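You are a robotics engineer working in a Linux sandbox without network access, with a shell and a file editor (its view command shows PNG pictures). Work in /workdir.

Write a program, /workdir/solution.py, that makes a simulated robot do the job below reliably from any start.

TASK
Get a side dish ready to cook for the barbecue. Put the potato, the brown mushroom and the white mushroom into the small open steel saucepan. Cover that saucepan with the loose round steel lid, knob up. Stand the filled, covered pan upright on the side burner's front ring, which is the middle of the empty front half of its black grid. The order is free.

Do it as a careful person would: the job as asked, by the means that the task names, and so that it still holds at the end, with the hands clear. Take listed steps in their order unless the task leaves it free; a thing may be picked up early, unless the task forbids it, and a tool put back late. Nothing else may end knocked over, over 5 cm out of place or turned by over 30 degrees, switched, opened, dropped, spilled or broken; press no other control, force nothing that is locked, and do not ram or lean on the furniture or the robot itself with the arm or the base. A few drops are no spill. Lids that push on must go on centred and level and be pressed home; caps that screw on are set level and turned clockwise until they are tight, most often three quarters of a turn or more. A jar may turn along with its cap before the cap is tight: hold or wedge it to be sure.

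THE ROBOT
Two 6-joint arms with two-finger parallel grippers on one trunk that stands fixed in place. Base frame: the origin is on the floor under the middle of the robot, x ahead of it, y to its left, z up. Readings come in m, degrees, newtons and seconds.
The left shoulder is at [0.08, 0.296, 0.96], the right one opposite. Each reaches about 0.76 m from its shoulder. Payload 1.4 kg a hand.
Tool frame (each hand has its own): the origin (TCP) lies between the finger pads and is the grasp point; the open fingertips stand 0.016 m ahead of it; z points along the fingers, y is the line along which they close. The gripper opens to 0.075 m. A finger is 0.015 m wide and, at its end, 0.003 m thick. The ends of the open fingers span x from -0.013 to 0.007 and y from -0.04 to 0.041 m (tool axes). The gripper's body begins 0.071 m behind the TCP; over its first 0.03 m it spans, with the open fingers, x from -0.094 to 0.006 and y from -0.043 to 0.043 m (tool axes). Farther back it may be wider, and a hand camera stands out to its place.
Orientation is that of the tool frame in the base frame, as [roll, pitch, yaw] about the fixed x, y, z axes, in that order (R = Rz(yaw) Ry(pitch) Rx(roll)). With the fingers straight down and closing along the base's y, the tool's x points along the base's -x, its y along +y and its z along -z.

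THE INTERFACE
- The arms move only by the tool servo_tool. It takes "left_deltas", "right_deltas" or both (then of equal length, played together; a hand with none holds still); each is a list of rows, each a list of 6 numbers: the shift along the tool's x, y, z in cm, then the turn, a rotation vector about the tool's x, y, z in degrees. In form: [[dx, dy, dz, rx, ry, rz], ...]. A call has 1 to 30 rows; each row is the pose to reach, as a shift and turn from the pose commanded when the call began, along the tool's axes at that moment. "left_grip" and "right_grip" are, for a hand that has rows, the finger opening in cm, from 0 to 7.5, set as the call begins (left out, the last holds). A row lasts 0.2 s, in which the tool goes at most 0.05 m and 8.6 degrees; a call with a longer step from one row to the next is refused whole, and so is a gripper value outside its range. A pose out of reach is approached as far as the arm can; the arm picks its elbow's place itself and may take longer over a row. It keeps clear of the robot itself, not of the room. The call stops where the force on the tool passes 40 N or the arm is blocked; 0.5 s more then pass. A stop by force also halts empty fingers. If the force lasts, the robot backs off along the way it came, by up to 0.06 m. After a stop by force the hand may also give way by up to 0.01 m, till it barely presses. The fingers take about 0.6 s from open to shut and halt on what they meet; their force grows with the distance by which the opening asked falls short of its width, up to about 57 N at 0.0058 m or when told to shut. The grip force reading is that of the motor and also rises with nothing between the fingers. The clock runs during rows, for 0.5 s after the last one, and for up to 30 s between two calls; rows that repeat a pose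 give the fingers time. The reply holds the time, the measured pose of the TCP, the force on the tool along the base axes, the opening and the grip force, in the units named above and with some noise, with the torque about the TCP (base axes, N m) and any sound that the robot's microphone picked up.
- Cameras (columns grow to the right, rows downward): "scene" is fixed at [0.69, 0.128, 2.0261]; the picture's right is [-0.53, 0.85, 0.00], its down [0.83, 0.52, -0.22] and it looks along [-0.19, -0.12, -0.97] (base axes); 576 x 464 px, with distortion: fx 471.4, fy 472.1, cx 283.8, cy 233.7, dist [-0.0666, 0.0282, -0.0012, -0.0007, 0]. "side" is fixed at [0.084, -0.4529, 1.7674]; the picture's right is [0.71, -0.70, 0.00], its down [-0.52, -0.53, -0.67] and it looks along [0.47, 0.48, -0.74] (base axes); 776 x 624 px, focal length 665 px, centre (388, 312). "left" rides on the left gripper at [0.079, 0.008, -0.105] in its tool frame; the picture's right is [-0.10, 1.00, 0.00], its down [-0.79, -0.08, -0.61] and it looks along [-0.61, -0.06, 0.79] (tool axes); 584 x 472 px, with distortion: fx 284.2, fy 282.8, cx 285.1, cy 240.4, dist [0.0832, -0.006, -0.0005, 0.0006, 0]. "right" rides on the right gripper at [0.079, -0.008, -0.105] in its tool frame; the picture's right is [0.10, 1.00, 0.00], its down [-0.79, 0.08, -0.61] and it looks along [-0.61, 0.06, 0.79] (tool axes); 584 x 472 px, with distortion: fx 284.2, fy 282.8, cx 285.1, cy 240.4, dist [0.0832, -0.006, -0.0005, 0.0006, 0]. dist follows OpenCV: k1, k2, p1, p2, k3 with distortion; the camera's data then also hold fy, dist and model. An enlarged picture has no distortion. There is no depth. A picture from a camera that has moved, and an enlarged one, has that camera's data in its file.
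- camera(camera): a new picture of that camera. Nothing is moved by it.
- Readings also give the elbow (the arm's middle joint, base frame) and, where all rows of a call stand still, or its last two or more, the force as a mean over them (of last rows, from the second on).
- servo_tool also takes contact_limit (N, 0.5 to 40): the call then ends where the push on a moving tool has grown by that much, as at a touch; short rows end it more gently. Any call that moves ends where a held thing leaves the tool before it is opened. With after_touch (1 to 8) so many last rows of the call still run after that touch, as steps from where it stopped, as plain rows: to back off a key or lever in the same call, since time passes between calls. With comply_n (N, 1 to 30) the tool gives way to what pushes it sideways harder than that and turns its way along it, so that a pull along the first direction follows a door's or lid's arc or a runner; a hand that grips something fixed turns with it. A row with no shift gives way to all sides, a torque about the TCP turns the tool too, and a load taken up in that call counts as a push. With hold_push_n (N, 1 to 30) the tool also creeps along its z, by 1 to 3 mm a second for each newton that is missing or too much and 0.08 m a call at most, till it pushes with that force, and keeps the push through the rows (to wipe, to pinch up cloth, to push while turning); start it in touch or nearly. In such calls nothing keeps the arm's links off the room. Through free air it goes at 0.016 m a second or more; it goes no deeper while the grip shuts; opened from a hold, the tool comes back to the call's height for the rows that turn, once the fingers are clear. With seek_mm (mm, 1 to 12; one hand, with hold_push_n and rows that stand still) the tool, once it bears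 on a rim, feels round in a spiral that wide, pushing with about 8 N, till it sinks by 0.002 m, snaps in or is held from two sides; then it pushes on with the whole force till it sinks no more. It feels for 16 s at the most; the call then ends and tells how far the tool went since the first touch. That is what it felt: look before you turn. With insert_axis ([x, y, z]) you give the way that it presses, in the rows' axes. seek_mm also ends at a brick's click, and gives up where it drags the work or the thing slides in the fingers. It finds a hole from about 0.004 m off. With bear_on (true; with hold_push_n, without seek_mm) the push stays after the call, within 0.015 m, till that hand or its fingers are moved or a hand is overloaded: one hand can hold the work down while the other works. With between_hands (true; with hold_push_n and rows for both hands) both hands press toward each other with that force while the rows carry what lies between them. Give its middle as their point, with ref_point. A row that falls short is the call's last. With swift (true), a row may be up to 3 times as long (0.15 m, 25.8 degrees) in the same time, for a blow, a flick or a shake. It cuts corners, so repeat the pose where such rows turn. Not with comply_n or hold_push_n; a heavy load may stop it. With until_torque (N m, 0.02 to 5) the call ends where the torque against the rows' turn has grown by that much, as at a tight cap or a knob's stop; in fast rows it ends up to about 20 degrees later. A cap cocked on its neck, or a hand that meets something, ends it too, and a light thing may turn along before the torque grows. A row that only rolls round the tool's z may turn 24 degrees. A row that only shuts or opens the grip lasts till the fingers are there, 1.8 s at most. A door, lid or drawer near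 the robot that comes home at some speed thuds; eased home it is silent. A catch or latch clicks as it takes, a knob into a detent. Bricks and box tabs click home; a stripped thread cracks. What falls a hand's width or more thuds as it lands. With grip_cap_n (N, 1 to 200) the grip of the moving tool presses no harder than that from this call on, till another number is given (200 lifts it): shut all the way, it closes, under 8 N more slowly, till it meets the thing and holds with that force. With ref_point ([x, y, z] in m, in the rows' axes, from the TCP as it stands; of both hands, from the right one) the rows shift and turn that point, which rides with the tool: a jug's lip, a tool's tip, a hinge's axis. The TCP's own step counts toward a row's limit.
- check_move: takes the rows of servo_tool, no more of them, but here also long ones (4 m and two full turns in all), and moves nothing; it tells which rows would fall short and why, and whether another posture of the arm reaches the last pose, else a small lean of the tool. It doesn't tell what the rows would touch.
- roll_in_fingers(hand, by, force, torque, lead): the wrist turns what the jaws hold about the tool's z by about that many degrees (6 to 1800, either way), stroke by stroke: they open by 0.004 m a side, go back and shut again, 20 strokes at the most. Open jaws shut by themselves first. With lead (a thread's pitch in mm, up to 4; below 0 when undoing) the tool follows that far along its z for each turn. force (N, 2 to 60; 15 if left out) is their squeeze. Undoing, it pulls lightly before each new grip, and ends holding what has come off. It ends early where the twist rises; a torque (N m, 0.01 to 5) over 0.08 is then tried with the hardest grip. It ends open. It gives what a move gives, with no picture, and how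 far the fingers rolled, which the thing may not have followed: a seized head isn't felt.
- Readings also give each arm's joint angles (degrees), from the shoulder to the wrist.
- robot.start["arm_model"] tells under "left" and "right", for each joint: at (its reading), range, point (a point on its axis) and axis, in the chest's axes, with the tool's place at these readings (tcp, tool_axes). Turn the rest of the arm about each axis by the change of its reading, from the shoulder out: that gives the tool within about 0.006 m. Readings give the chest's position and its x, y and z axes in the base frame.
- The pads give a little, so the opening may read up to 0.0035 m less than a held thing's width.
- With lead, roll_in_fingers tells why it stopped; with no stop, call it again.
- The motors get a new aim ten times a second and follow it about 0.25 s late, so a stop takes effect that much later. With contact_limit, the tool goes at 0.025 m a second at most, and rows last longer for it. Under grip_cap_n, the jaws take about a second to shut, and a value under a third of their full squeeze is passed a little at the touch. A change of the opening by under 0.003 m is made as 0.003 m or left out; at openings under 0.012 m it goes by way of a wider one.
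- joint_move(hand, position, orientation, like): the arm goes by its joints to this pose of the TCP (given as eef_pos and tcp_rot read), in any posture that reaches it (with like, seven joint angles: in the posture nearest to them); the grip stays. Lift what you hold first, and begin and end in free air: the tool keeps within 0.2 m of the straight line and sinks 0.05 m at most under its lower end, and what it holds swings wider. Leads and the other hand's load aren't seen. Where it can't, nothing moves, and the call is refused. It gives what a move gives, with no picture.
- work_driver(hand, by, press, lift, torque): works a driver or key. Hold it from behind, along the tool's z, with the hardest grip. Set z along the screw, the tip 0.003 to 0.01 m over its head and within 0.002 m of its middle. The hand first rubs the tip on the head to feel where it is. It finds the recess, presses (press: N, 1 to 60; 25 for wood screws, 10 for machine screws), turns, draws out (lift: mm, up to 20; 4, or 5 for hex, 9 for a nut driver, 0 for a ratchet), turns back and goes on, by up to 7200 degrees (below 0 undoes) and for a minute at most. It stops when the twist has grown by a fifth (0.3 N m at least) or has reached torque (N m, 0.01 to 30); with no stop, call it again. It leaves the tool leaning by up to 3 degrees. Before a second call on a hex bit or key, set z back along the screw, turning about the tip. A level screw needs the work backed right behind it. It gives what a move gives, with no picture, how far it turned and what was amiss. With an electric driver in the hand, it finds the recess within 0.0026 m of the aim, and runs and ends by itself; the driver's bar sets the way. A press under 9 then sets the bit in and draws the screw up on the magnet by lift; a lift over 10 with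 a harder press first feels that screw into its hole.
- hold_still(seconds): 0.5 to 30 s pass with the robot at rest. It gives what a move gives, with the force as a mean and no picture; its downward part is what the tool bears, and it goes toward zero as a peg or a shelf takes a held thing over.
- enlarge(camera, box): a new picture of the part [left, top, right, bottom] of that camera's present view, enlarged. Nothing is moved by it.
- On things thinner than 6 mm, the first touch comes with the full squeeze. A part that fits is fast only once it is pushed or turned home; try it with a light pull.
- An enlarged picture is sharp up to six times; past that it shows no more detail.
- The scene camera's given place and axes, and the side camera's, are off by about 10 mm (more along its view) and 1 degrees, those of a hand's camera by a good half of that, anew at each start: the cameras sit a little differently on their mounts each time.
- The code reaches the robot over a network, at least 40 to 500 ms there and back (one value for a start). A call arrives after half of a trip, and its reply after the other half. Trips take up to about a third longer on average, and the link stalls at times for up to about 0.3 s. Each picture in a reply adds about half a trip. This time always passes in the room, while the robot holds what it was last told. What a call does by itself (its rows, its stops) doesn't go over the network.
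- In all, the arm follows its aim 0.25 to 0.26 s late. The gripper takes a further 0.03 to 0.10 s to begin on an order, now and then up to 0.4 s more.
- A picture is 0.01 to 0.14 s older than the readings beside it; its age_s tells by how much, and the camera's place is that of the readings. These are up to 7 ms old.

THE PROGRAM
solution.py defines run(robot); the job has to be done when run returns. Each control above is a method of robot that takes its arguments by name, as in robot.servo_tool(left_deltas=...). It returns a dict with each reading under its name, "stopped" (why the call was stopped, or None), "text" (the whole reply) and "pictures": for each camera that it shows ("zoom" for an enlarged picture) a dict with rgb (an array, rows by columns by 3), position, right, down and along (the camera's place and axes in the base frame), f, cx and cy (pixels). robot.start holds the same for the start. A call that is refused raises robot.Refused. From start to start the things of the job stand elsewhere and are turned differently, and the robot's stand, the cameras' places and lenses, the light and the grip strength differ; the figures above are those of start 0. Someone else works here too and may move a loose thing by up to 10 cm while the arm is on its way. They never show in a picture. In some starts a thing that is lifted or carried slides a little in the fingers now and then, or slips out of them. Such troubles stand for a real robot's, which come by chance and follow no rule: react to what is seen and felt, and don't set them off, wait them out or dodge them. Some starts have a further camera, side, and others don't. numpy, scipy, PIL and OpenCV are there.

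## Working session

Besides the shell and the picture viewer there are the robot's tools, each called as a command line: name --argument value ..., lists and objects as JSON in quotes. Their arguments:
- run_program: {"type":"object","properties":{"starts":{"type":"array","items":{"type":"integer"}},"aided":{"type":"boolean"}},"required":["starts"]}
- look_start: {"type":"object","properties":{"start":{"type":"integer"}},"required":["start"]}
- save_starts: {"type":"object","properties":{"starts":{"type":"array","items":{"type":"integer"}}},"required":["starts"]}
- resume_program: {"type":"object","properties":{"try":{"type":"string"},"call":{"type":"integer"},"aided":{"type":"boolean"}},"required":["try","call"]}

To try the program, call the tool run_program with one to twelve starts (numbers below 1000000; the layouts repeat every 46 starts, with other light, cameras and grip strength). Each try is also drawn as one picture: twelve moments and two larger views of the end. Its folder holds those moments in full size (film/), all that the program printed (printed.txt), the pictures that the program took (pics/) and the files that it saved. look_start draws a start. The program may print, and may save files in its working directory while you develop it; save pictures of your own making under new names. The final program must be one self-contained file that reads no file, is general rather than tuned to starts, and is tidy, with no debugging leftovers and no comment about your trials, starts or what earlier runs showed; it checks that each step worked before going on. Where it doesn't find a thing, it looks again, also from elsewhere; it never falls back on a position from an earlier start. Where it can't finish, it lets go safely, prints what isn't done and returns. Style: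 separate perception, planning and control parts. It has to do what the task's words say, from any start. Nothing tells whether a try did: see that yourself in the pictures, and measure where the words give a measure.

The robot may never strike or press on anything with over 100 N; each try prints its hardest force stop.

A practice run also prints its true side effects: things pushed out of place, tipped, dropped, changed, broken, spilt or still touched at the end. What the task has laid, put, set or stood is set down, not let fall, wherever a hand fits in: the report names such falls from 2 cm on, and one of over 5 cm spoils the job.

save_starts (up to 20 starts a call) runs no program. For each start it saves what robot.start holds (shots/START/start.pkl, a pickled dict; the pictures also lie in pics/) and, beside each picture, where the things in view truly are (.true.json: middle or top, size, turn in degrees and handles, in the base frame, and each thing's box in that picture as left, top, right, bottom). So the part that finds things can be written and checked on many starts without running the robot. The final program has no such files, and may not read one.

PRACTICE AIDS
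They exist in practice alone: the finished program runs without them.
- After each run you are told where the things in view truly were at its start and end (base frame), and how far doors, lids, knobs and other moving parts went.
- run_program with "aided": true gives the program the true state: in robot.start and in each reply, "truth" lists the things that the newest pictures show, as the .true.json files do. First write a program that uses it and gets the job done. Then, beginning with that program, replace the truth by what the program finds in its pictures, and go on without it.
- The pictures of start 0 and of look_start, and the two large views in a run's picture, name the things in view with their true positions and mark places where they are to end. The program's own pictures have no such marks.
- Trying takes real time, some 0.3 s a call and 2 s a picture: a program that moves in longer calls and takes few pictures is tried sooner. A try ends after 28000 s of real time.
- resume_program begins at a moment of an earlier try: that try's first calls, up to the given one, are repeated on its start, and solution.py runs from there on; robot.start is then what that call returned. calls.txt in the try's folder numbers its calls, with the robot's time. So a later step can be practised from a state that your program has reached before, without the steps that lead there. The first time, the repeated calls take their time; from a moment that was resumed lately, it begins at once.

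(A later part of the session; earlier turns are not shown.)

```bash
cd /workdir; ls; ls src dev runs; wc -l src/*.py; cat src/a_geometry.py
```

```text
dev
pics
runs
shots
solution.py
src
start0
dev:
__pycache__
build.py
cal10.pkl
det0.py
det1.py
det2.py
det3.py
err1.py
err2.py
fing0.py
fing1.py
fit0.py
fit1.py
kin0.py
lib.py
meas1.py
meas2.py
montage.py
ortho.py
pl0.py
pl1.py
pl2.py
pl3.py
sol.py
stiff.py
table.py
trace.py
util.py
wrap.py

runs:
003_start15
004_start10
005_start10
006_start10
007_start22
008_start0
009_start0
010_start0
011_start0

src:
a_geometry.py
b_shapes.py
c_vision.py
d_world.py
e_planning.py
f_control.py
g_job.py
  165 src/a_geometry.py
  375 src/b_shapes.py
  277 src/c_vision.py
  212 src/d_world.py
  283 src/e_planning.py
   82 src/f_control.py
   84 src/g_job.py
 1478 total
"""Fill a saucepan with a potato and two mushrooms, cover it, and stand it on the side burner.

The file has five parts: geometry, shapes, perception, planning and control; the job is at the end.
Lengths are in metres, angles in radians, and a pose is a 4 x 4 matrix in the robot's base frame.
"""
import copy
import functools
import itertools

import cv2
import numpy as np
from scipy.spatial.transform import Rotation

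MM = 1e-3
DEG = np.pi / 180
UP = np.array([0.0, 0.0, 1.0])
HANDS = ("left", "right")


class Trouble(Exception):
    """A step could not be done."""


# ----------------------------------------------------------------------------------------------
# Geometry and kinematics
# ----------------------------------------------------------------------------------------------

def norm(vectors):
    return np.sqrt(np.sum(np.square(vectors), axis=-1))


def unit(vectors):
    return vectors / (norm(vectors)[..., None] + 1e-12)


def wrap(angle):
    return (angle + np.pi) % (2 * np.pi) - np.pi


def resampled(rows, stops):
    """Rows at fractional indices."""
    return np.column_stack([np.interp(stops, np.arange(len(rows)), column) for column in rows.T])


def shift(x, y, z):
    """Pose(s) that only translate."""
    offsets = np.stack(np.broadcast_arrays(x, y, z), axis=-1)
    pose = np.zeros(offsets.shape[:-1] + (4, 4)) + np.eye(4)
    pose[..., :3, 3] = offsets
    return pose


def turn(axis, angle):
    """Pose(s) that only rotate about "x", "y" or "z"."""
    i, j = {"x": (1, 2), "y": (2, 0), "z": (0, 1)}[axis]
    pose = np.zeros(np.shape(angle) + (4, 4)) + np.eye(4)
    pose[..., i, i] = pose[..., j, j] = np.cos(angle)
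    pose[..., j, i] = np.sin(angle)
    pose[..., i, j] = -np.sin(angle)
    return pose


def inverse(pose):
    return np.linalg.inv(pose)


def carry(pose, points):
    """Points (n, 3) as moved by one pose or by a stack of poses."""
    return points @ np.swapaxes(pose[..., :3, :3], -1, -2) + pose[..., None, :3, 3]


def nudged(pose, change):
    """The pose shifted by change[:3] and turned about its own origin by change[3:], in base axes."""
    result = pose.copy()
    result[:3, 3] += change[:3]
    result[:3, :3] = Rotation.from_rotvec(change[3:]).as_matrix() @ pose[:3, :3]
    return result


def change_between(start, end):
    """The change with which nudged() leads from start to end."""
    rotation = Rotation.from_matrix(end[:3, :3] @ start[:3, :3].T).as_rotvec()
    return np.concatenate([end[:3, 3] - start[:3, 3], rotation])


def between(start, end, fractions):
    """Poses on the straight way from start to end, for one pair or for stacks; fractions is the first axis."""
    rotation = Rotation.from_matrix(end[..., :3, :3] @ np.swapaxes(start[..., :3, :3], -1, -2)).as_rotvec()
    poses = []
    for fraction in fractions:
        pose = start + fraction * (end - start)
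        pose[..., :3, :3] = Rotation.from_rotvec(fraction * rotation).as_matrix() @ start[..., :3, :3]
        poses.append(pose)
    return np.array(poses)


def raised(pose, height):
    return shift(0, 0, height) @ pose


def heading(pose):
    return np.arctan2(pose[..., 1, 0], pose[..., 0, 0])


def lean(pose):
    return np.arccos(np.clip(pose[..., 2, 2], -1, 1))


def tool_turn(yaw, tilt, roll):
    """The fingers point down and forward along yaw, tilted from the vertical and rolled about their axis."""
    return turn("z", yaw) @ turn("y", np.pi - tilt) @ turn("z", roll)


ARM_BASE = {"left": np.array([0.06, 0.3, 0.96]), "right": np.array([0.06, -0.3, 0.96])}
SHOULDER_OFFSET, UPPER_ARM, WRIST_LINK = 0.02, 0.264, 0.074
FOREARM = np.array([-0.06, 0.0, 0.245])
WRIST_TO_TCP = np.array([0.044, 0.0, 0.1662])
JOINT_LOW = np.array([-140, -60, 14, -88, -88, -118]) * DEG
JOINT_HIGH = np.array([140, 118, 175, 88, 88, 118]) * DEG
JOINT_AXES = np.array([[0, 0, 1], [0, 1, 0], [0, 1, 0], [0, 1, 0], [-1, 0, 0], [0, 0, 1]])
JOINT_STIFFNESS = np.array([80, 80, 80, 10, 10, 10])


def link_frames(hand, joints):
    """The frame after each of the six joints, and the tool's frame."""
    q = np.moveaxis(joints, -1, 0)
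    steps = [shift(*ARM_BASE[hand]) @ turn("z", q[0]), shift(SHOULDER_OFFSET, 0, 0) @ turn("y", q[1]),
             shift(0, 0, UPPER_ARM) @ turn("y", q[2]), shift(*FOREARM) @ turn("y", q[3]),
             shift(0, 0, WRIST_LINK) @ turn("x", -q[4]), turn("z", q[5]), shift(*WRIST_TO_TCP)]
    frames = steps[:1]
    for step in steps[1:]:
        frames.append(frames[-1] @ step)
    return frames


def forward(hand, joints):
    return link_frames(hand, joints)[-1]


def solve_joints(hand, pose):
    """Elbow-up joint angles for tool pose(s), and the room (m) that is left to the arm's limits."""
    wrist = pose[..., :3, 3] - pose[..., :3, :3] @ WRIST_TO_TCP - ARM_BASE[hand]
    azimuth = np.arctan2(wrist[..., 1], wrist[..., 0])
    local = turn("z", -azimuth) @ pose
    pitch = (np.arctan2(local[..., 0, 2], local[..., 2, 2]) + 0.5 * np.pi) % (2 * np.pi) - 0.5 * np.pi
    out = norm(wrist[..., :2]) - SHOULDER_OFFSET - WRIST_LINK * np.sin(pitch)
    height = wrist[..., 2] - WRIST_LINK * np.cos(pitch)
    span, forearm = np.hypot(out, height), norm(FOREARM)
    bend = np.arccos(np.clip((span ** 2 - UPPER_ARM ** 2 - forearm ** 2) / (2 * UPPER_ARM * forearm), -1, 1))
    shoulder = np.arctan2(out, height) - np.arctan2(forearm * np.sin(bend), UPPER_ARM + forearm * np.cos(bend))
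    elbow = bend - np.arctan2(FOREARM[0], FOREARM[2])
    joints = np.stack([azimuth, shoulder, elbow, pitch - shoulder - elbow,
                       np.arcsin(np.clip(local[..., 1, 2], -1, 1)),
                       np.arctan2(local[..., 1, 0], local[..., 1, 1])], axis=-1)
    to_limits = np.minimum(joints - JOINT_LOW, JOINT_HIGH - joints).min(axis=-1)
    return joints, np.minimum(0.12 * to_limits, UPPER_ARM + forearm - span)


def sag(hand, joints, point, weight):
    """How far each joint gives under a weight (N) that hangs at a point of the tool's frame."""
    frames = link_frames(hand, joints)
    centre = carry(frames[-1], point[..., None, :])[..., 0, :]
    torques = [np.sum(frame[..., :3, :3] @ axis * np.cross(weight * UP, centre - frame[..., :3, 3]), axis=-1)
               for frame, axis in zip(frames, JOINT_AXES)]
    return np.stack(torques, axis=-1) / JOINT_STIFFNESS
```

```bash
cd /workdir; cat src/b_shapes.py
```

```text
# ----------------------------------------------------------------------------------------------
# Shapes: the outline that a camera sees, and the distance that a hand must keep
# ----------------------------------------------------------------------------------------------

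COUNTER = 0.92
ANY_EDGE, BROWN_INSIDE, DARK_INSIDE, BRIGHT_INSIDE = range(4)


def edge(points, tangents, outward, eye, cue):
    """Outline rows: a point, its outward normal across the line of sight, and the kind of edge."""
    normals = unit(np.cross(tangents, points - eye))
    normals *= np.where(np.sum(normals * outward, axis=-1) < 0, -1, 1)[:, None]
    return np.column_stack([points, normals, np.full(len(points), cue)])


def spokes(count, start=0.0, end=2 * np.pi):
    angles = start + (np.arange(count) + 0.5) / count * (end - start)
    return np.column_stack([np.cos(angles), np.sin(angles), np.zeros(count)])


def ring_points(radius, height, count):
    return radius * spokes(count) + height * UP


def line_points(corners, spacing):
    """Evenly spaced points along a broken line."""
    corners = np.asarray(corners, float)
    along = np.concatenate([[0], np.cumsum(norm(np.diff(corners, axis=0)))])
    stops = np.linspace(0, along[-1], int(np.ceil(along[-1] / spacing)) + 1)
    return np.column_stack([np.interp(stops, along, corners[:, k]) for k in range(3)])


def ring_edge(radius, height, eye, count, cue=ANY_EDGE, facing=0.0, half_arc=np.pi):
    """A level circle about the z axis, or an arc of it that is centred `facing` from the eye's side."""
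    middle = np.arctan2(eye[1], eye[0]) + facing
    rays = spokes(count, middle - half_arc, middle + half_arc)
    return edge(radius * rays + height * UP, np.cross(UP, rays), rays, eye, cue)


def line_edge(start, end, outward, eye, count, cue=ANY_EDGE):
    start, end = np.asarray(start, float), np.asarray(end, float)
    points = start + (np.arange(count)[:, None] + 0.5) / count * (end - start)
    return edge(points, end - start, outward, eye, cue)


def tube_edge(start, end, half_width, half_height, eye, count):
    """Both flanks of a tube with an oval section."""
    rows = line_edge(start, end, UP, eye, count)
    scale = np.array([half_height, half_width, half_height])
    flank = np.zeros_like(rows)
    flank[:, :3] = scale * unit(scale * rows[:, 3:6])
    return np.vstack([rows + flank, rows * [1, 1, 1, -1, -1, -1, 1] - flank])


def convex_edge(surface, eye, count, cue):
    """The silhouette of a convex body that is given by dense surface points."""
    sight = unit(surface.mean(axis=0) - eye)
    across = unit(np.cross(sight, [0.3, 0.5, 0.1] + UP))
    rays = spokes(count)[:, :2] @ np.array([across, np.cross(sight, across)])
    flat = (surface - eye) / ((surface - eye) @ sight)[:, None]
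    return edge(surface[np.argmax(flat @ rays.T, axis=0)], np.cross(sight, rays), rays, eye, cue)


def sphere_points(count):
    height = 1 - (2 * np.arange(count) + 1) / count
    angle = np.arange(count) * np.pi * (3 - np.sqrt(5))
    radius = np.sqrt(1 - height ** 2)
    return np.column_stack([radius * np.cos(angle), radius * np.sin(angle), height])


def box_distance(*excess):
    """Distance to a box or a cylinder, from how far a point lies beyond each pair of its faces."""
    outside = np.sqrt(sum(np.maximum(e, 0) ** 2 for e in excess))
    return outside + np.minimum(functools.reduce(np.maximum, excess), 0)


def segment_distance(points, start, end):
    along = np.clip((points - start) @ (end - start) / np.sum((end - start) ** 2), 0, 1)
    return norm(points - start - along[..., None] * (end - start))


class Thing:
    """A rigid thing. Subclasses give, in its own frame, local_outline, local_distance and a hull."""
    rest_height = outline_height = 0.0
    stays_level = False
    weight_point = np.zeros(3)
    headings, heading_stride = (0.0,), 1

    def __init__(self, name, pose=None):
        self.name, self.pose = name, pose

    def at(self, pose):
        other = copy.copy(self)
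        other.pose = pose
        return other

    def resting(self, x, y, yaw=0.0, floor=COUNTER):
        return self.at(shift(x, y, floor + self.rest_height) @ turn("z", yaw))

    @property
    def position(self):
        return self.pose[:3, 3]

    @property
    def extent(self):
        return norm(self.hull).max()

    def to_local(self, points):
        return (points - self.position) @ self.pose[:3, :3]

    def distance(self, points):
        return self.local_distance(self.to_local(points))

    def has_tint(self, brightness, brownness):
        return True

    def overlaps(self, other):
        return other.distance(carry(self.pose, self.hull)).min() < -7 * MM


class Vegetable(Thing):
    """A rounded body about its middle; a squareness over 2 makes it boxier than an ellipsoid."""

    def __init__(self, name, brown):
        super().__init__(name)
        self.brown = brown
        self.surface = self.surface_points(2500)
        self.hull = np.vstack([self.surface_points(70), ring_points(0.008, -self.rest_height, 4)])
        self.width = 2 * self.radii[1]

    def has_tint(self, brightness, brownness):
        return brownness > 0.25 if self.brown else abs(brownness) < 0.25 and brightness > -0.15

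    def grip_points(self, along):
        return (2 * along[:, None] - 1) * [self.radii[0] - self.radii[1], 0, 0]

    def grip_cost(self, tools):
        """Fingers that close on a slant make a round body roll in them."""
        return (tools[:, 2, 1] / 0.45) ** 2 + (tools[:, 0, 3] / 0.025) ** 2

    def gauge(self, scaled):
        length, girth = np.abs(scaled[..., 0]), norm(scaled[..., 1:])
        return (length ** self.squareness + girth ** self.squareness) ** (1 / self.squareness) + 1e-9

    def surface_points(self, count):
        rays = sphere_points(count)
        return rays / self.gauge(rays)[:, None] * self.radii

    def local_outline(self, eye):
        return convex_edge(self.surface, eye, 48, BROWN_INSIDE if self.brown else ANY_EDGE)

    def local_distance(self, points):
        scaled = points / self.radii
        gauge, girth = self.gauge(scaled), norm(scaled[..., 1:]) + 1e-9
        lengthwise = (np.abs(scaled[..., 0]) / gauge) ** (self.squareness - 1) / self.radii[0]
        crosswise = (girth / gauge) ** (self.squareness - 1) * norm(scaled[..., 1:] / self.radii[1:]) / girth
        return (gauge - 1) / (np.hypot(lengthwise, crosswise) + 1e-9)


class Potato(Vegetable):
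    radii, squareness, rest_height = np.array([45, 31.5, 26.5]) * MM, 2.6, 26.5 * MM
    weight, squeeze = 1.6, 20.0
    headings = np.arange(0, 180, 15) * DEG


class Mushroom(Vegetable):
    """The cap; the short stem under it only raises it."""
    radii, squareness, rest_height = np.array([24.7, 24.7, 18]) * MM, 2.0, 26 * MM
    weight, squeeze = 0.3, 4.0


class Lid(Thing):
    """The lid: its origin is the middle of its flat underside."""
    RIM, DOME, KNOB, KNOB_HEIGHT, KNOB_THICKNESS = np.array([74, 16.5, 14.2, 34.5, 9]) * MM
    hull = np.vstack([ring_points(RIM, 0, 36), ring_points(RIM / 2, 0, 8), [[0, 0, 0], [0, 0, 0.039]]])
    knob_surface = np.vstack([ring_points(r * MM, h * MM, 40) for r, h in ((14.2, 31), (14.2, 37), (12, 39), (7, 25))])
    dome_surface = np.vstack([ring_points(r * MM, (16.5 - 14.5 * (r / 74) ** 2) * MM, 120) for r in range(74, 0, -9)])
    width, stays_level, squeeze, weight = 2 * KNOB, True, 200.0, 1.8

    def grip_points(self, along):
        return np.tile(self.KNOB_HEIGHT * UP, (len(along), 1))

    def grip_cost(self, tools):
        return (tools[:, 2, 1] / 0.25) ** 2

    def local_outline(self, eye):
        knob = convex_edge(self.knob_surface, eye, 20, ANY_EDGE)
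        knob = knob[knob[:, 2] > 0.028]
        if eye[2] > 0.4 * norm(eye[:2]) - 0.012:
            return np.vstack([ring_edge(self.RIM, 1.5 * MM, eye, 56), knob])
        dome = convex_edge(self.dome_surface, eye, 72, ANY_EDGE)
        return np.vstack([ring_edge(self.RIM, 1.5 * MM, eye, 28, half_arc=1.1), dome[dome[:, 2] > 4 * MM], knob])

    def local_distance(self, points):
        radius, height = norm(points[..., :2]), points[..., 2]
        top = self.DOME - (self.DOME - 2 * MM) * np.minimum(radius / self.RIM, 1) ** 2
        knob = box_distance(radius - self.KNOB, np.abs(height - self.KNOB_HEIGHT) - self.KNOB_THICKNESS / 2)
        return np.minimum(box_distance(radius - self.RIM, np.maximum(height - top, -height)), knob)


class Pan(Thing):
    """The saucepan: its origin is under the middle of its base and its handle runs along x.

    Once the lid is on it, the two count as one thing; the weight is that of the filled and covered pan.
    """
    RIM, WALL, BORE, HEIGHT, FLOOR = np.array([72, 69, 67, 86, 3]) * MM
    HANDLE = np.array([[69, 0, 68], [146, 0, 108], [258, 0, 128]]) * MM
    HANDLE_WIDTH, HANDLE_THICKNESS = 17 * MM, 8 * MM
    hull = np.vstack([ring_points(WALL, 0, 20), ring_points(RIM, HEIGHT, 20), line_points(HANDLE, 0.02)])
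    width, stays_level, squeeze = HANDLE_WIDTH, True, 200.0
    weight, weight_point = 9.6, np.array([10, 0, 50]) * MM
    headings, heading_stride, outline_height = np.arange(0, 360, 1.5) * DEG, 3, HEIGHT
    lid = None

    def grip_points(self, along):
        return resampled(self.HANDLE, 0.5 + 0.4 * along)

    def grip_cost(self, tools):
        """The fingers should close on the handle's flat faces, near the pan."""
        lengthwise = unit(self.HANDLE[1] - self.HANDLE[0])
        askew = np.sum(np.square(tools[:, :3, 1] @ np.array([lengthwise, [0, 1, 0]]).T / [0.1, 0.25]), axis=1)
        return askew + ((tools[:, 0, 3] - 0.105) / 0.03) ** 2

    def top_outline(self, eye):
        if self.lid is None:
            return np.vstack([ring_edge(self.BORE, self.HEIGHT - MM, eye, 20, half_arc=1.0),
                              ring_edge(self.RIM, self.HEIGHT - MM, eye, 44, facing=np.pi, half_arc=np.pi - 1.0)])
        rows = self.lid.local_outline(self.lid.to_local(eye))
        return np.column_stack([carry(self.lid.pose, rows[:, :3]), rows[:, 3:6] @ self.lid.pose[:3, :3].T, rows[:, 6]])

    def local_outline(self, eye):
        root, bend, end = self.HANDLE
        section = 0.45 * self.HANDLE_WIDTH, 0.5 * self.HANDLE_THICKNESS
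        rows = [self.top_outline(eye), tube_edge(0.8 * root + 0.2 * bend, bend, *section, eye, 8),
                tube_edge(bend, end, *section, eye, 10), line_edge(end - [0, 0.007, 0], end + [0, 0.007, 0], end, eye, 4)]
        if norm(eye[:2]) > 0.6 * abs(eye[2]) + self.RIM:
            flank = np.arccos(self.WALL / norm(eye[:2]))
            rows.append(ring_edge(self.WALL - 3 * MM, 1.5 * MM, eye, 16, half_arc=0.7 * flank))
            for ray in spokes(2, -2 * flank, 2 * flank) @ turn("z", np.arctan2(eye[1], eye[0]))[:3, :3].T:
                rows.append(line_edge(self.WALL * ray + 0.012 * UP, self.WALL * ray + 0.075 * UP, ray, eye, 8))
        return np.vstack(rows)

    def holds(self, thing):
        return norm(self.to_local(thing.position)[:2]) < self.BORE

    def local_distance(self, points):
        radius, height = norm(points[..., :2]), points[..., 2]
        parts = [box_distance(np.abs(radius - (self.BORE + self.RIM) / 2) - (self.RIM - self.BORE) / 2,
                              np.abs(height - self.HEIGHT / 2) - self.HEIGHT / 2),
                 box_distance(radius - self.WALL, np.abs(height) - self.FLOOR)]
        parts += [segment_distance(points, *self.HANDLE[k:k + 2]) - self.HANDLE_WIDTH / 2 for k in (0, 1)]
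        return np.minimum.reduce(parts + ([self.lid.distance(points)] if self.lid else []))


class Burner(Thing):
    """The side burner in its counter: the origin is the middle of the grid's top and x runs to its back."""
    rest_height = 28 * MM
    CROSS_BARS = np.linspace(-0.28, 0.28, 13)
    LONG_BARS = np.array([-0.15, -0.075, 0.075, 0.15])
    BAR = 8 * MM
    FRONT_RING = np.array([-0.172, -0.008, 0.0])
    COUNTER_EDGE = -0.31
    extent = np.inf
    headings = np.arange(-60, 90, 2.5) * DEG

    @property
    def ring(self):
        return carry(self.pose, self.FRONT_RING[None])[0]

    def from_edge(self, points):
        return self.to_local(points)[..., 0] - self.COUNTER_EDGE

    def floor_under(self, point):
        x, y, _ = self.to_local(point)
        return COUNTER + self.rest_height * (abs(x) < 0.286 and abs(y) < 0.156)

    def is_work_area(self, point):
        """Whether a point is over the free counter or the front half of the grid."""
        x, y, _ = self.to_local(point)
        return x > self.COUNTER_EDGE - 0.015 and (y < -0.2 or x < 0 and y < 0.3)

    def long_bar_edges(self, start, end, eye, count):
        return np.vstack([line_edge([start, y + side * self.BAR / 2, 0], [end, y + side * self.BAR / 2, 0],
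                                    [0, side, 0], eye, count, BRIGHT_INSIDE)
                          for y in self.LONG_BARS for side in (-1, 1)])

    def local_outline(self, eye):
        """Both flanks of the bars of the grid's front half."""
        rows = [line_edge([x + side * self.BAR / 2, -0.15, 0], [x + side * self.BAR / 2, 0.15, 0], [side, 0, 0],
                          eye, 8, BRIGHT_INSIDE) for x in self.CROSS_BARS[:7] for side in (-1, 1)]
        return np.vstack(rows + [self.long_bar_edges(self.CROSS_BARS[0], 0, eye, 6)])

    def local_distance(self, points):
        """To the grid, its steel frame, the counter, the control panel, the rear half and the grill."""
        x, y, z = np.moveaxis(points, -1, 0)
        return np.minimum.reduce([box_distance(-0.286 - x, np.abs(y) - 0.156, z),
                                  box_distance(-0.32 - x, np.abs(y) - 0.195, z + 0.02),
                                  box_distance(self.COUNTER_EDGE - x, z + self.rest_height),
                                  box_distance(-0.42 - x, np.abs(y) - 0.2, z + 0.085),
                                  box_distance(0.04 - x, -0.1 - y, z - 0.17),
                                  np.maximum(0.53 * (x + 0.35) - 0.85 * (y - 0.32), -0.5 - x)])


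def clearance(points, obstacles, radii=0.0):
    """The smallest gap between each set of balls and the obstacles."""
    gaps = np.full(points.shape[:-1], 0.06)
    for thing in obstacles:
        near = norm(points - thing.position) < thing.extent + 0.06
        gaps[near] = np.minimum(gaps[near], thing.distance(points[near]))
    return (gaps - radii).min(axis=-1)


def make_things():
    things = [Burner("side burner"), Pan("saucepan"), Lid("lid"), Potato("potato", brown=True),
              Mushroom("brown mushroom", brown=True), Mushroom("white mushroom", brown=False)]
    return {thing.name: thing for thing in things}


class Gripper:
    """The hand in its tool frame. A finger's y is counted outward from its inner face."""
    WIDE = 0.075
    FRONT_RIDGE = np.array([[6.5, 3, 16], [6.5, 7.9, -11], [6.5, 23.5, -48], [6.5, 23.5, -62]]) * MM
    BACK_RIDGE = np.array([[-2.5, 0, 16], [-18, 0.4, 0], [-37, 1.8, -20], [-55, 3.7, -35], [-73, 0, -45],
                           [-92, 0, -50], [-92, 0, -66]]) * MM
    CAMERA = np.array([86, 0, -114]) * MM

    @classmethod
    @functools.lru_cache()
    def finger_points(cls, opening):
        """Points along the edges of both fingers."""
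        thickness = np.interp(-cls.BACK_RIDGE[:, 2], -cls.FRONT_RIDGE[:, 2], cls.FRONT_RIDGE[:, 1])
        outer_back = cls.BACK_RIDGE * [1, 0, 1] + thickness[:, None] * [0, 1, 0]
        pad = np.array([[6.5, 0, 16], [6.5, 0, 2], [6.5, 0, -12], [6.5, 0, -30], [-3, 0, 16], [-3, 0, 4],
                        [-3, 0, -8], [-11, 0, 7], [-17, 0, -2], [-15, 0, -16], [-28, 0, -12]]) * MM
        finger = np.vstack([line_points(cls.FRONT_RIDGE, 9 * MM), line_points(outer_back[:6], 16 * MM), pad])
        finger[:, 1] += opening / 2
        return np.vstack([finger, finger * [1, -1, 1]])

    @classmethod
    @functools.lru_cache()
    def body_balls(cls):
        """Centres and radii of balls that outline the gripper's body, its camera and the wrist."""
        frame = np.array([[0, -39, -64], [0, 39, -64], [-86, 39, -64], [-86, -39, -64], [0, -39, -64]]) * MM
        parts = [(line_points(frame, 18 * MM), 9 * MM), (line_points(frame[:2] - 0.02 * UP, 20 * MM), 9 * MM),
                 (line_points([[0, 0, -0.116], cls.CAMERA], 15 * MM), 12 * MM), (cls.CAMERA[None], 22 * MM),
                 (line_points([[-0.044, 0, -0.11], [-0.044, 0, -0.19]], 30 * MM), 33 * MM)]
        return np.vstack([p for p, _ in parts]), np.concatenate([np.full(len(p), r) for p, r in parts])

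    @classmethod
    def finger_outline(cls, opening, eye):
        rows = []
        for side in (-1, 1):
            front, back = ((ridge + [0, opening / 2, 0]) * [1, side, 1] for ridge in (cls.FRONT_RIDGE, cls.BACK_RIDGE))
            rows += [line_edge(front[k], front[k + 1], [0, side, 0], eye, 10, DARK_INSIDE) for k in (0, 1)]
            rows += [line_edge(back[k], back[k + 1], [0, -side, 0], eye, 5, DARK_INSIDE) for k in (0, 1, 2)]
            rows.append(line_edge(front[0], front[0] - [0, side * 2 * MM, 0], UP, eye, 3, DARK_INSIDE))
        return np.vstack(rows)

    @classmethod
    def convex_parts(cls, opening):
        finger = np.vstack([cls.FRONT_RIDGE, cls.BACK_RIDGE, cls.FRONT_RIDGE * [1, 0, 1],
                            [[-0.092, 0.0235, -0.05], [-0.092, 0.0235, -0.066]]]) + [0, opening / 2, 0]
        body = np.array([[x, y, z] for x in (6, -92) for y in (-45, 45) for z in (-56, -85)]) * MM
        return [finger, finger * [1, -1, 1], body]


def arm_balls(hand, joints):
    """Centres (..., n, 3) and radii of balls that outline the forearm and the wrist."""
    frames = link_frames(hand, joints)
    parts = [carry(frames[2], np.linspace(0, 1, 6)[:, None] * UP * FOREARM[2] + [FOREARM[0], 0, 0]),
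             carry(frames[4], np.array([[-0.055, 0, 0], [0, 0, 0]]))]
    centres = np.concatenate(parts, axis=-2)
    return centres, np.full(centres.shape[-2], 0.045)
```

```bash
cd /workdir; cat src/c_vision.py
```

```text
# ----------------------------------------------------------------------------------------------
# Perception: pictures and outline fitting
# ----------------------------------------------------------------------------------------------

class Picture:
    """A camera picture with two channels that light hardly changes: log brightness and brownness."""
    DIRECTIONS = 24

    def __init__(self, rgb, pose, focal, centre, distortion=None):
        self.rgb, self.pose, self.focal, self.centre, self.distortion = rgb, pose, focal, centre, distortion
        self.size = np.array(rgb.shape[1::-1])
        smooth = cv2.GaussianBlur(rgb.astype(np.float32), (0, 0), 0.8) + 12
        self.channels = np.dstack([np.log(smooth.mean(axis=2)), np.log(smooth[..., 0] / smooth[..., 2])])
        blurred = cv2.GaussianBlur(self.channels, (0, 0), 1.5)
        self.slopes = [cv2.Sobel(blurred, -1, *axis)[::2, ::2] / 2 for axis in ((1, 0), (0, 1))]
        self.usual_tint = np.median(self.channels[::4, ::4], axis=(0, 1))
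        self.hidden = np.zeros(rgb.shape[:2], np.uint8)
        self.edge_maps = {}

    @classmethod
    def from_reply(cls, data):
        pose = shift(*data["position"])
        pose[:3, :3] = Rotation.from_matrix(np.array([data[k] for k in ("right", "down", "along")]).T).as_matrix()
        return cls(np.asarray(data["rgb"]), pose, np.array([data["f"], data.get("fy") or data["f"]]),
                   np.array([data["cx"], data["cy"]]) - 0.5, data.get("dist"))

    def from_above(self, low, high, pitch):
        """The part of the counter between two corners, as this camera would see it if it looked straight down."""
        x, y = np.meshgrid(np.arange(low[0], high[0], pitch), np.arange(high[1], low[1], -pitch))
        source = self.project(np.dstack([x, y, np.full(x.shape, COUNTER)]))
        eye = self.pose[:3, 3]
        view = Picture(self.sample(self.rgb, source), shift(*eye) @ turn("x", np.pi),
                       np.full(2, (eye[2] - COUNTER) / pitch), np.array([eye[0] - low[0], high[1] - eye[1]]) / pitch)
        view.hidden[~self.shows(source)] = 1
        return view

    def pixels(self, seen):
        """Pixels of points that are given in the camera's frame."""
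        flat = np.clip(seen[..., :2] / np.maximum(seen[..., 2:], 1e-3), -2, 2)
        if self.distortion is not None:
            k1, k2, p1, p2, k3 = self.distortion
            x, y = flat[..., 0], flat[..., 1]
            r2 = x * x + y * y
            gain = 1 + r2 * (k1 + r2 * (k2 + r2 * k3))
            flat = np.stack([x * gain + 2 * p1 * x * y + p2 * (r2 + 2 * x * x),
                             y * gain + p1 * (r2 + 2 * y * y) + 2 * p2 * x * y], axis=-1)
        return flat * self.focal + self.centre

    def project(self, points):
        return self.pixels((points - self.pose[:3, 3]) @ self.pose[:3, :3])

    def sample(self, image, pixels):
        pixels = pixels.astype(np.float32)
        return cv2.remap(image, pixels[..., 0], pixels[..., 1], cv2.INTER_LINEAR, borderMode=cv2.BORDER_REPLICATE)

    def shows(self, pixels):
        inside = np.all((pixels > 3) & (pixels < self.size - 4), axis=-1)
        x, y = np.moveaxis(np.clip(pixels, 0, self.size - 1).astype(int), -1, 0)
        return inside & (self.hidden[y, x] == 0)

    def hide(self, points, margin):
        """Leaves out what lies behind a convex body, or within a margin (m) round it."""
        depth = ((points - self.pose[:3, 3]) @ self.pose[:3, 2]).mean()
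        if depth > 2 * margin:
            hull = cv2.convexHull(np.round(self.project(points)).astype(np.int32))
            cv2.fillConvexPoly(self.hidden, hull, 1)
            cv2.polylines(self.hidden, [np.vstack([hull, hull])], True, 1, int(2 * margin * self.focal[0] / depth) + 1)

    def nearest_edges(self, pixels, normals, cues, reach):
        """For each outline point the offset along its normal to the likeliest edge, and a trust in it."""
        offsets = np.arange(-reach - 1, reach + 1.01, 0.5)
        line = pixels[:, None] + normals[:, None] * offsets[:, None]
        tangents = normals[:, None, ::-1] * [1, -1]
        profile = np.mean([self.sample(self.channels, line + k * tangents) for k in (-1.5, 0, 1.5)], axis=0)
        strength = edge_strength(profile[:, 4:] - profile[:, :-4], cues[:, None])
        offsets, rows = offsets[2:-2], np.arange(len(pixels))
        peaks = (strength[:, 1:-1] >= strength[:, 2:]) & (strength[:, 1:-1] >= strength[:, :-2])
        merit = peaks * np.sqrt(np.minimum(strength[:, 1:-1], 0.4)) * np.exp(-0.7 * (offsets[1:-1] / reach) ** 2)
        best = np.argmax(merit, axis=1) + 1
        before, peak, after = (strength[rows, best + k] for k in (-1, 0, 1))
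        fraction = np.clip((after - before) / (2 * (2 * peak - before - after) + 1e-6), -0.5, 0.5)
        trust = np.clip((peak - 0.025) / 0.08, 0, 1) * (merit.max(axis=1) > 0)
        return offsets[best] + 0.5 * fraction, trust

    def edge_map(self, cue, direction):
        """At every second pixel, how clearly an edge of that kind faces that way, from 0 to 1."""
        if (cue, direction) not in self.edge_maps:
            angle = 2 * np.pi * direction / self.DIRECTIONS
            (gx, gy), nx, ny = self.slopes, float(np.cos(angle)), float(np.sin(angle))
            across, along = edge_strength(gx * nx + gy * ny, cue), norm(gx * ny - gy * nx)
            clear = np.maximum(across - along, 0) / (across + along + 0.06)
            self.edge_maps[cue, direction] = clear * (self.hidden[::2, ::2] == 0)
        return self.edge_maps[cue, direction]

    def likely_offsets(self, pixels, normals, cues, low, high, count):
        """The few shifts of a whole outline, between two limits, that put most of it onto edges, and their merit."""
        first, size = np.floor(np.asarray(low) / 2).astype(int), (np.subtract(high, low) / 2).astype(int) + 1
        directions = np.round(np.arctan2(normals[:, 1], normals[:, 0]) / (2 * np.pi) * self.DIRECTIONS)
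        score = np.zeros(size[::-1], np.float32)
        for (x, y), cue, direction in zip(np.round(pixels / 2).astype(int) + first, cues, directions):
            edges = self.edge_map(int(cue), int(direction) % self.DIRECTIONS)
            part = edges[max(y, 0):max(y + size[1], 0), max(x, 0):max(x + size[0], 0)]
            score[max(-y, 0):max(-y, 0) + part.shape[0], max(-x, 0):max(-x, 0) + part.shape[1]] += part
        rows, columns = np.nonzero((score >= cv2.dilate(score, np.ones((5, 5)))) & (score > 0.3 * score.max()))
        best = np.argsort(-score[rows, columns])[:count]
        return 2 * (np.column_stack([columns, rows])[best] + first), score[rows, columns][best] / len(pixels)

    def outline(self, thing, rows=None):
        """Pixels, normals and kinds of edge of a thing's outline, or of other rows in its frame."""
        rows = thing.local_outline(thing.to_local(self.pose[:3, 3])) if rows is None else rows
        pixels = self.project(carry(thing.pose, rows[:, :3]))
        return pixels, self.project(carry(thing.pose, rows[:, :3] + MM * rows[:, 3:6])) - pixels, rows[:, 6]

    def tint(self, points):
        """How much brighter and browner than most of the picture it is at some points."""
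        inside = self.sample(self.channels, self.project(points)[None])[0]
        return np.median(inside, axis=0) - self.usual_tint


def edge_strength(step, cues):
    """How well a step in both channels, from inside to outside, suits each kind of edge."""
    brighter, browner = step[..., 0], step[..., 1]
    kinds = [np.hypot(brighter, 1.5 * browner), -1.5 * browner, brighter, -brighter]
    return np.maximum(np.choose(np.asarray(cues, int), kinds), 0)


class OutlineFit:
    """Gauss-Newton fit of parameters with a Gaussian prior, so that outlines fall on a picture's edges.

    placing(parameters) gives each thing's pose in the camera's frame; screens only hide parts of them.
    """

    def __init__(self, picture, things, placing, covariance, screens=()):
        self.picture, self.things, self.placing = picture, things, placing
        self.mean, self.covariance, self.precision = np.zeros(len(covariance)), covariance, np.linalg.inv(covariance)
        self.screens = [screen.at(inverse(picture.pose) @ screen.pose) for screen in screens]

    def outlines(self, parameters):
        """Each thing's outline in its own frame, without the parts that other things cover."""
        placed = [thing.at(pose) for thing, pose in zip(self.things, self.placing(parameters))]
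        outlines = []
        for thing in placed:
            rows = thing.local_outline(thing.to_local(np.zeros(3)))
            points = carry(thing.pose, rows[:, :3])
            sight = points[:, None] - unit(points)[:, None] * np.arange(0.004, 0.2, 0.004)[:, None]
            free = points[:, 2] > 0.04
            for other in placed + self.screens:
                if other is not thing and not isinstance(other, Burner):
                    free &= clearance(sight, [other]) > 1.5 * MM
            outlines.append(rows[free])
        return outlines

    def pixels(self, parameters, outlines):
        poses = self.placing(parameters)
        return self.picture.pixels(np.vstack([carry(pose, rows[:, :3]) for pose, rows in zip(poses, outlines)]))

    def linearise(self, parameters):
        """Pixels, their normals, edge kinds, owners and the pixels' derivative by the parameters."""
        outlines = self.outlines(parameters)
        pixels = self.pixels(parameters, outlines)
        normals = np.vstack([rows[:, 3:6] @ pose[:2, :3].T for pose, rows in zip(self.placing(parameters), outlines)])
        owners = np.repeat(np.arange(len(outlines)), [len(rows) for rows in outlines])
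        slopes = np.stack([(self.pixels(parameters + step, outlines) - pixels) / 1e-5
                           for step in 1e-5 * np.eye(len(parameters))], axis=-1)
        return pixels, unit(normals), np.vstack(outlines)[:, 6], owners, slopes

    def refine(self, parameters, reaches):
        """Returns a score, the fitted parameters, their covariance and each thing's share on edges."""
        for reach in reaches:
            pixels, normals, cues, owners, slopes = self.linearise(parameters)
            if len(pixels) == 0:
                return Fit(0.0, self.mean, self.covariance, np.zeros(len(self.things)), np.zeros(len(self.things)))
            offsets, trust = self.picture.nearest_edges(pixels, normals, cues, reach)
            shown = self.picture.shows(pixels)
            rows, step = np.einsum("nk,nkp->np", normals, slopes), np.zeros(len(parameters))
            tolerance = 0.4 + reach / 6
            for softness in (3, 2, 1, 1):
                weights = shown * trust / (1 + ((offsets - rows @ step) / (softness * tolerance)) ** 2)
                weights /= (2.5 * tolerance) ** 2
                precision = self.precision + rows.T * weights @ rows
                pull = rows.T @ (weights * offsets) + self.precision @ (self.mean - parameters)
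                step = np.linalg.solve(precision, pull)
            parameters = parameters + step
        agreed = shown * trust * np.exp(-0.5 * ((offsets - rows @ step) / 1.2) ** 2)
        seen = np.bincount(owners, shown, len(self.things))
        surprise = (parameters - self.mean) @ self.precision @ (parameters - self.mean)
        return Fit(agreed.sum() - surprise, parameters, np.linalg.inv(precision), seen,
                   np.bincount(owners, agreed, len(self.things)) / np.maximum(seen, 8))

    def search(self, tries=4, start=None):
        """The best fit from a start (the prior's mean) and from the likeliest shifts of its outlines."""
        starts = [self.mean if start is None else start]
        pixels, normals, cues, _, slopes = self.linearise(starts[0])
        shown = self.picture.shows(pixels)
        if shown.sum() >= 8:
            drift = slopes[shown].mean(axis=0)
            spread = drift @ self.covariance @ drift.T
            reach = int(np.clip(3.5 * np.sqrt(spread.diagonal().max()), 6, 120))
            gain = self.covariance @ drift.T @ np.linalg.inv(spread + 0.01 * np.eye(2))
            offsets, _ = self.picture.likely_offsets(pixels[shown], normals[shown], cues[shown],
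                                                     [-reach] * 2, [reach] * 2, tries)
            starts += [starts[0] + gain @ offset for offset in offsets]
        rough = max((self.refine(start, (10, 8, 6, 4)) for start in starts), key=lambda fit: fit.score)
        return self.refine(rough.parameters, (4, 3, 3))


class Fit:
    def __init__(self, score, parameters, covariance, seen, support):
        self.score, self.parameters, self.covariance = score, parameters, covariance
        self.seen, self.support = seen, support


class Fingers(Thing):
    """The two fingers, as a thing whose outline the hand's own camera can fit."""

    def __init__(self, opening):
        super().__init__("fingers")
        self.opening = opening

    def local_outline(self, eye):
        return Gripper.finger_outline(self.opening, eye)


def likely_places(view, thing, allowed, count):
    """The places on the counter at which a thing's outline best suits a view from above."""
    pitch = np.array([1, -1]) * (view.pose[2, 3] - COUNTER) / view.focal
    middle = view.pose[:2, 3] + (view.size / 2 - view.centre) * pitch
    found = []
    for yaw in thing.headings[::thing.heading_stride]:
        trial = thing.resting(*middle, yaw)
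        nearer = 1 - (thing.rest_height + thing.outline_height) / (view.pose[2, 3] - COUNTER)
        offsets, merits = view.likely_offsets(*view.outline(trial), -view.size // 2, view.size // 2, 40)
        found += [(merit, middle + offset * pitch * nearer, yaw) for offset, merit in zip(offsets, merits)]
    places = []
    for _, spot, yaw in sorted(found, key=lambda entry: -entry[0]):
        place = thing.resting(*spot, yaw)
        if all(norm(place.position - other.position) > 0.02 for other in places) and allowed(place):
            places.append(best_turned(view, place))
            if len(places) == count:
                break
    return places


def on_floor(picture, thing, floor):
    """The thing, moved along the picture's line of sight till it rests on a floor."""
    sight = thing.position + thing.outline_height * UP - picture.pose[:3, 3]
    point = thing.position + sight * (floor + thing.rest_height - thing.position[2]) / sight[2]
    return thing.resting(*point[:2], heading(thing.pose), floor)


def best_turned(view, thing):
    """The thing, turned on its place so that its outline suits the view best."""
    turned = [thing.resting(*thing.position[:2], yaw) for yaw in thing.headings]
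    return max(turned, key=lambda trial: view.likely_offsets(*view.outline(trial), [-6, -6], [6, 6], 1)[1].sum())


def fit_place(picture, thing, screens=()):
    """The share of a thing's outline that lies on edges at best, and the thing at that place."""
    eye = inverse(picture.pose)
    fitter = OutlineFit(picture, [thing], lambda change: [eye @ nudged(thing.pose, change)],
                        np.diag(spread(15, 12, 0.5, 8) ** 2), screens)
    fit = fitter.refine(np.zeros(6), (4, 3, 3))
    fitted = thing.at(nudged(thing.pose, fit.parameters))
    return fit.support[0], on_floor(picture, fitted, thing.position[2] - thing.rest_height)


def at_front_end(view, burner):
    """The grid, slid by whole bars so that its long bars begin at its front."""
    pitch, eye = burner.CROSS_BARS[1] - burner.CROSS_BARS[0], burner.to_local(view.pose[:3, 3])
    merits = []
    for start in burner.CROSS_BARS[0] + pitch * np.arange(-5, 5):
        rows = burner.long_bar_edges(start + burner.BAR, start + pitch - burner.BAR, eye, 4)
        merits.append(view.likely_offsets(*view.outline(burner, rows), [0, 0], [0, 0], 1)[1].sum())
    step = np.argmax(np.convolve(merits, [1, 1, -1, -1], "valid")) - 3
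    return burner.at(burner.pose @ shift(step * pitch, 0, 0))
```

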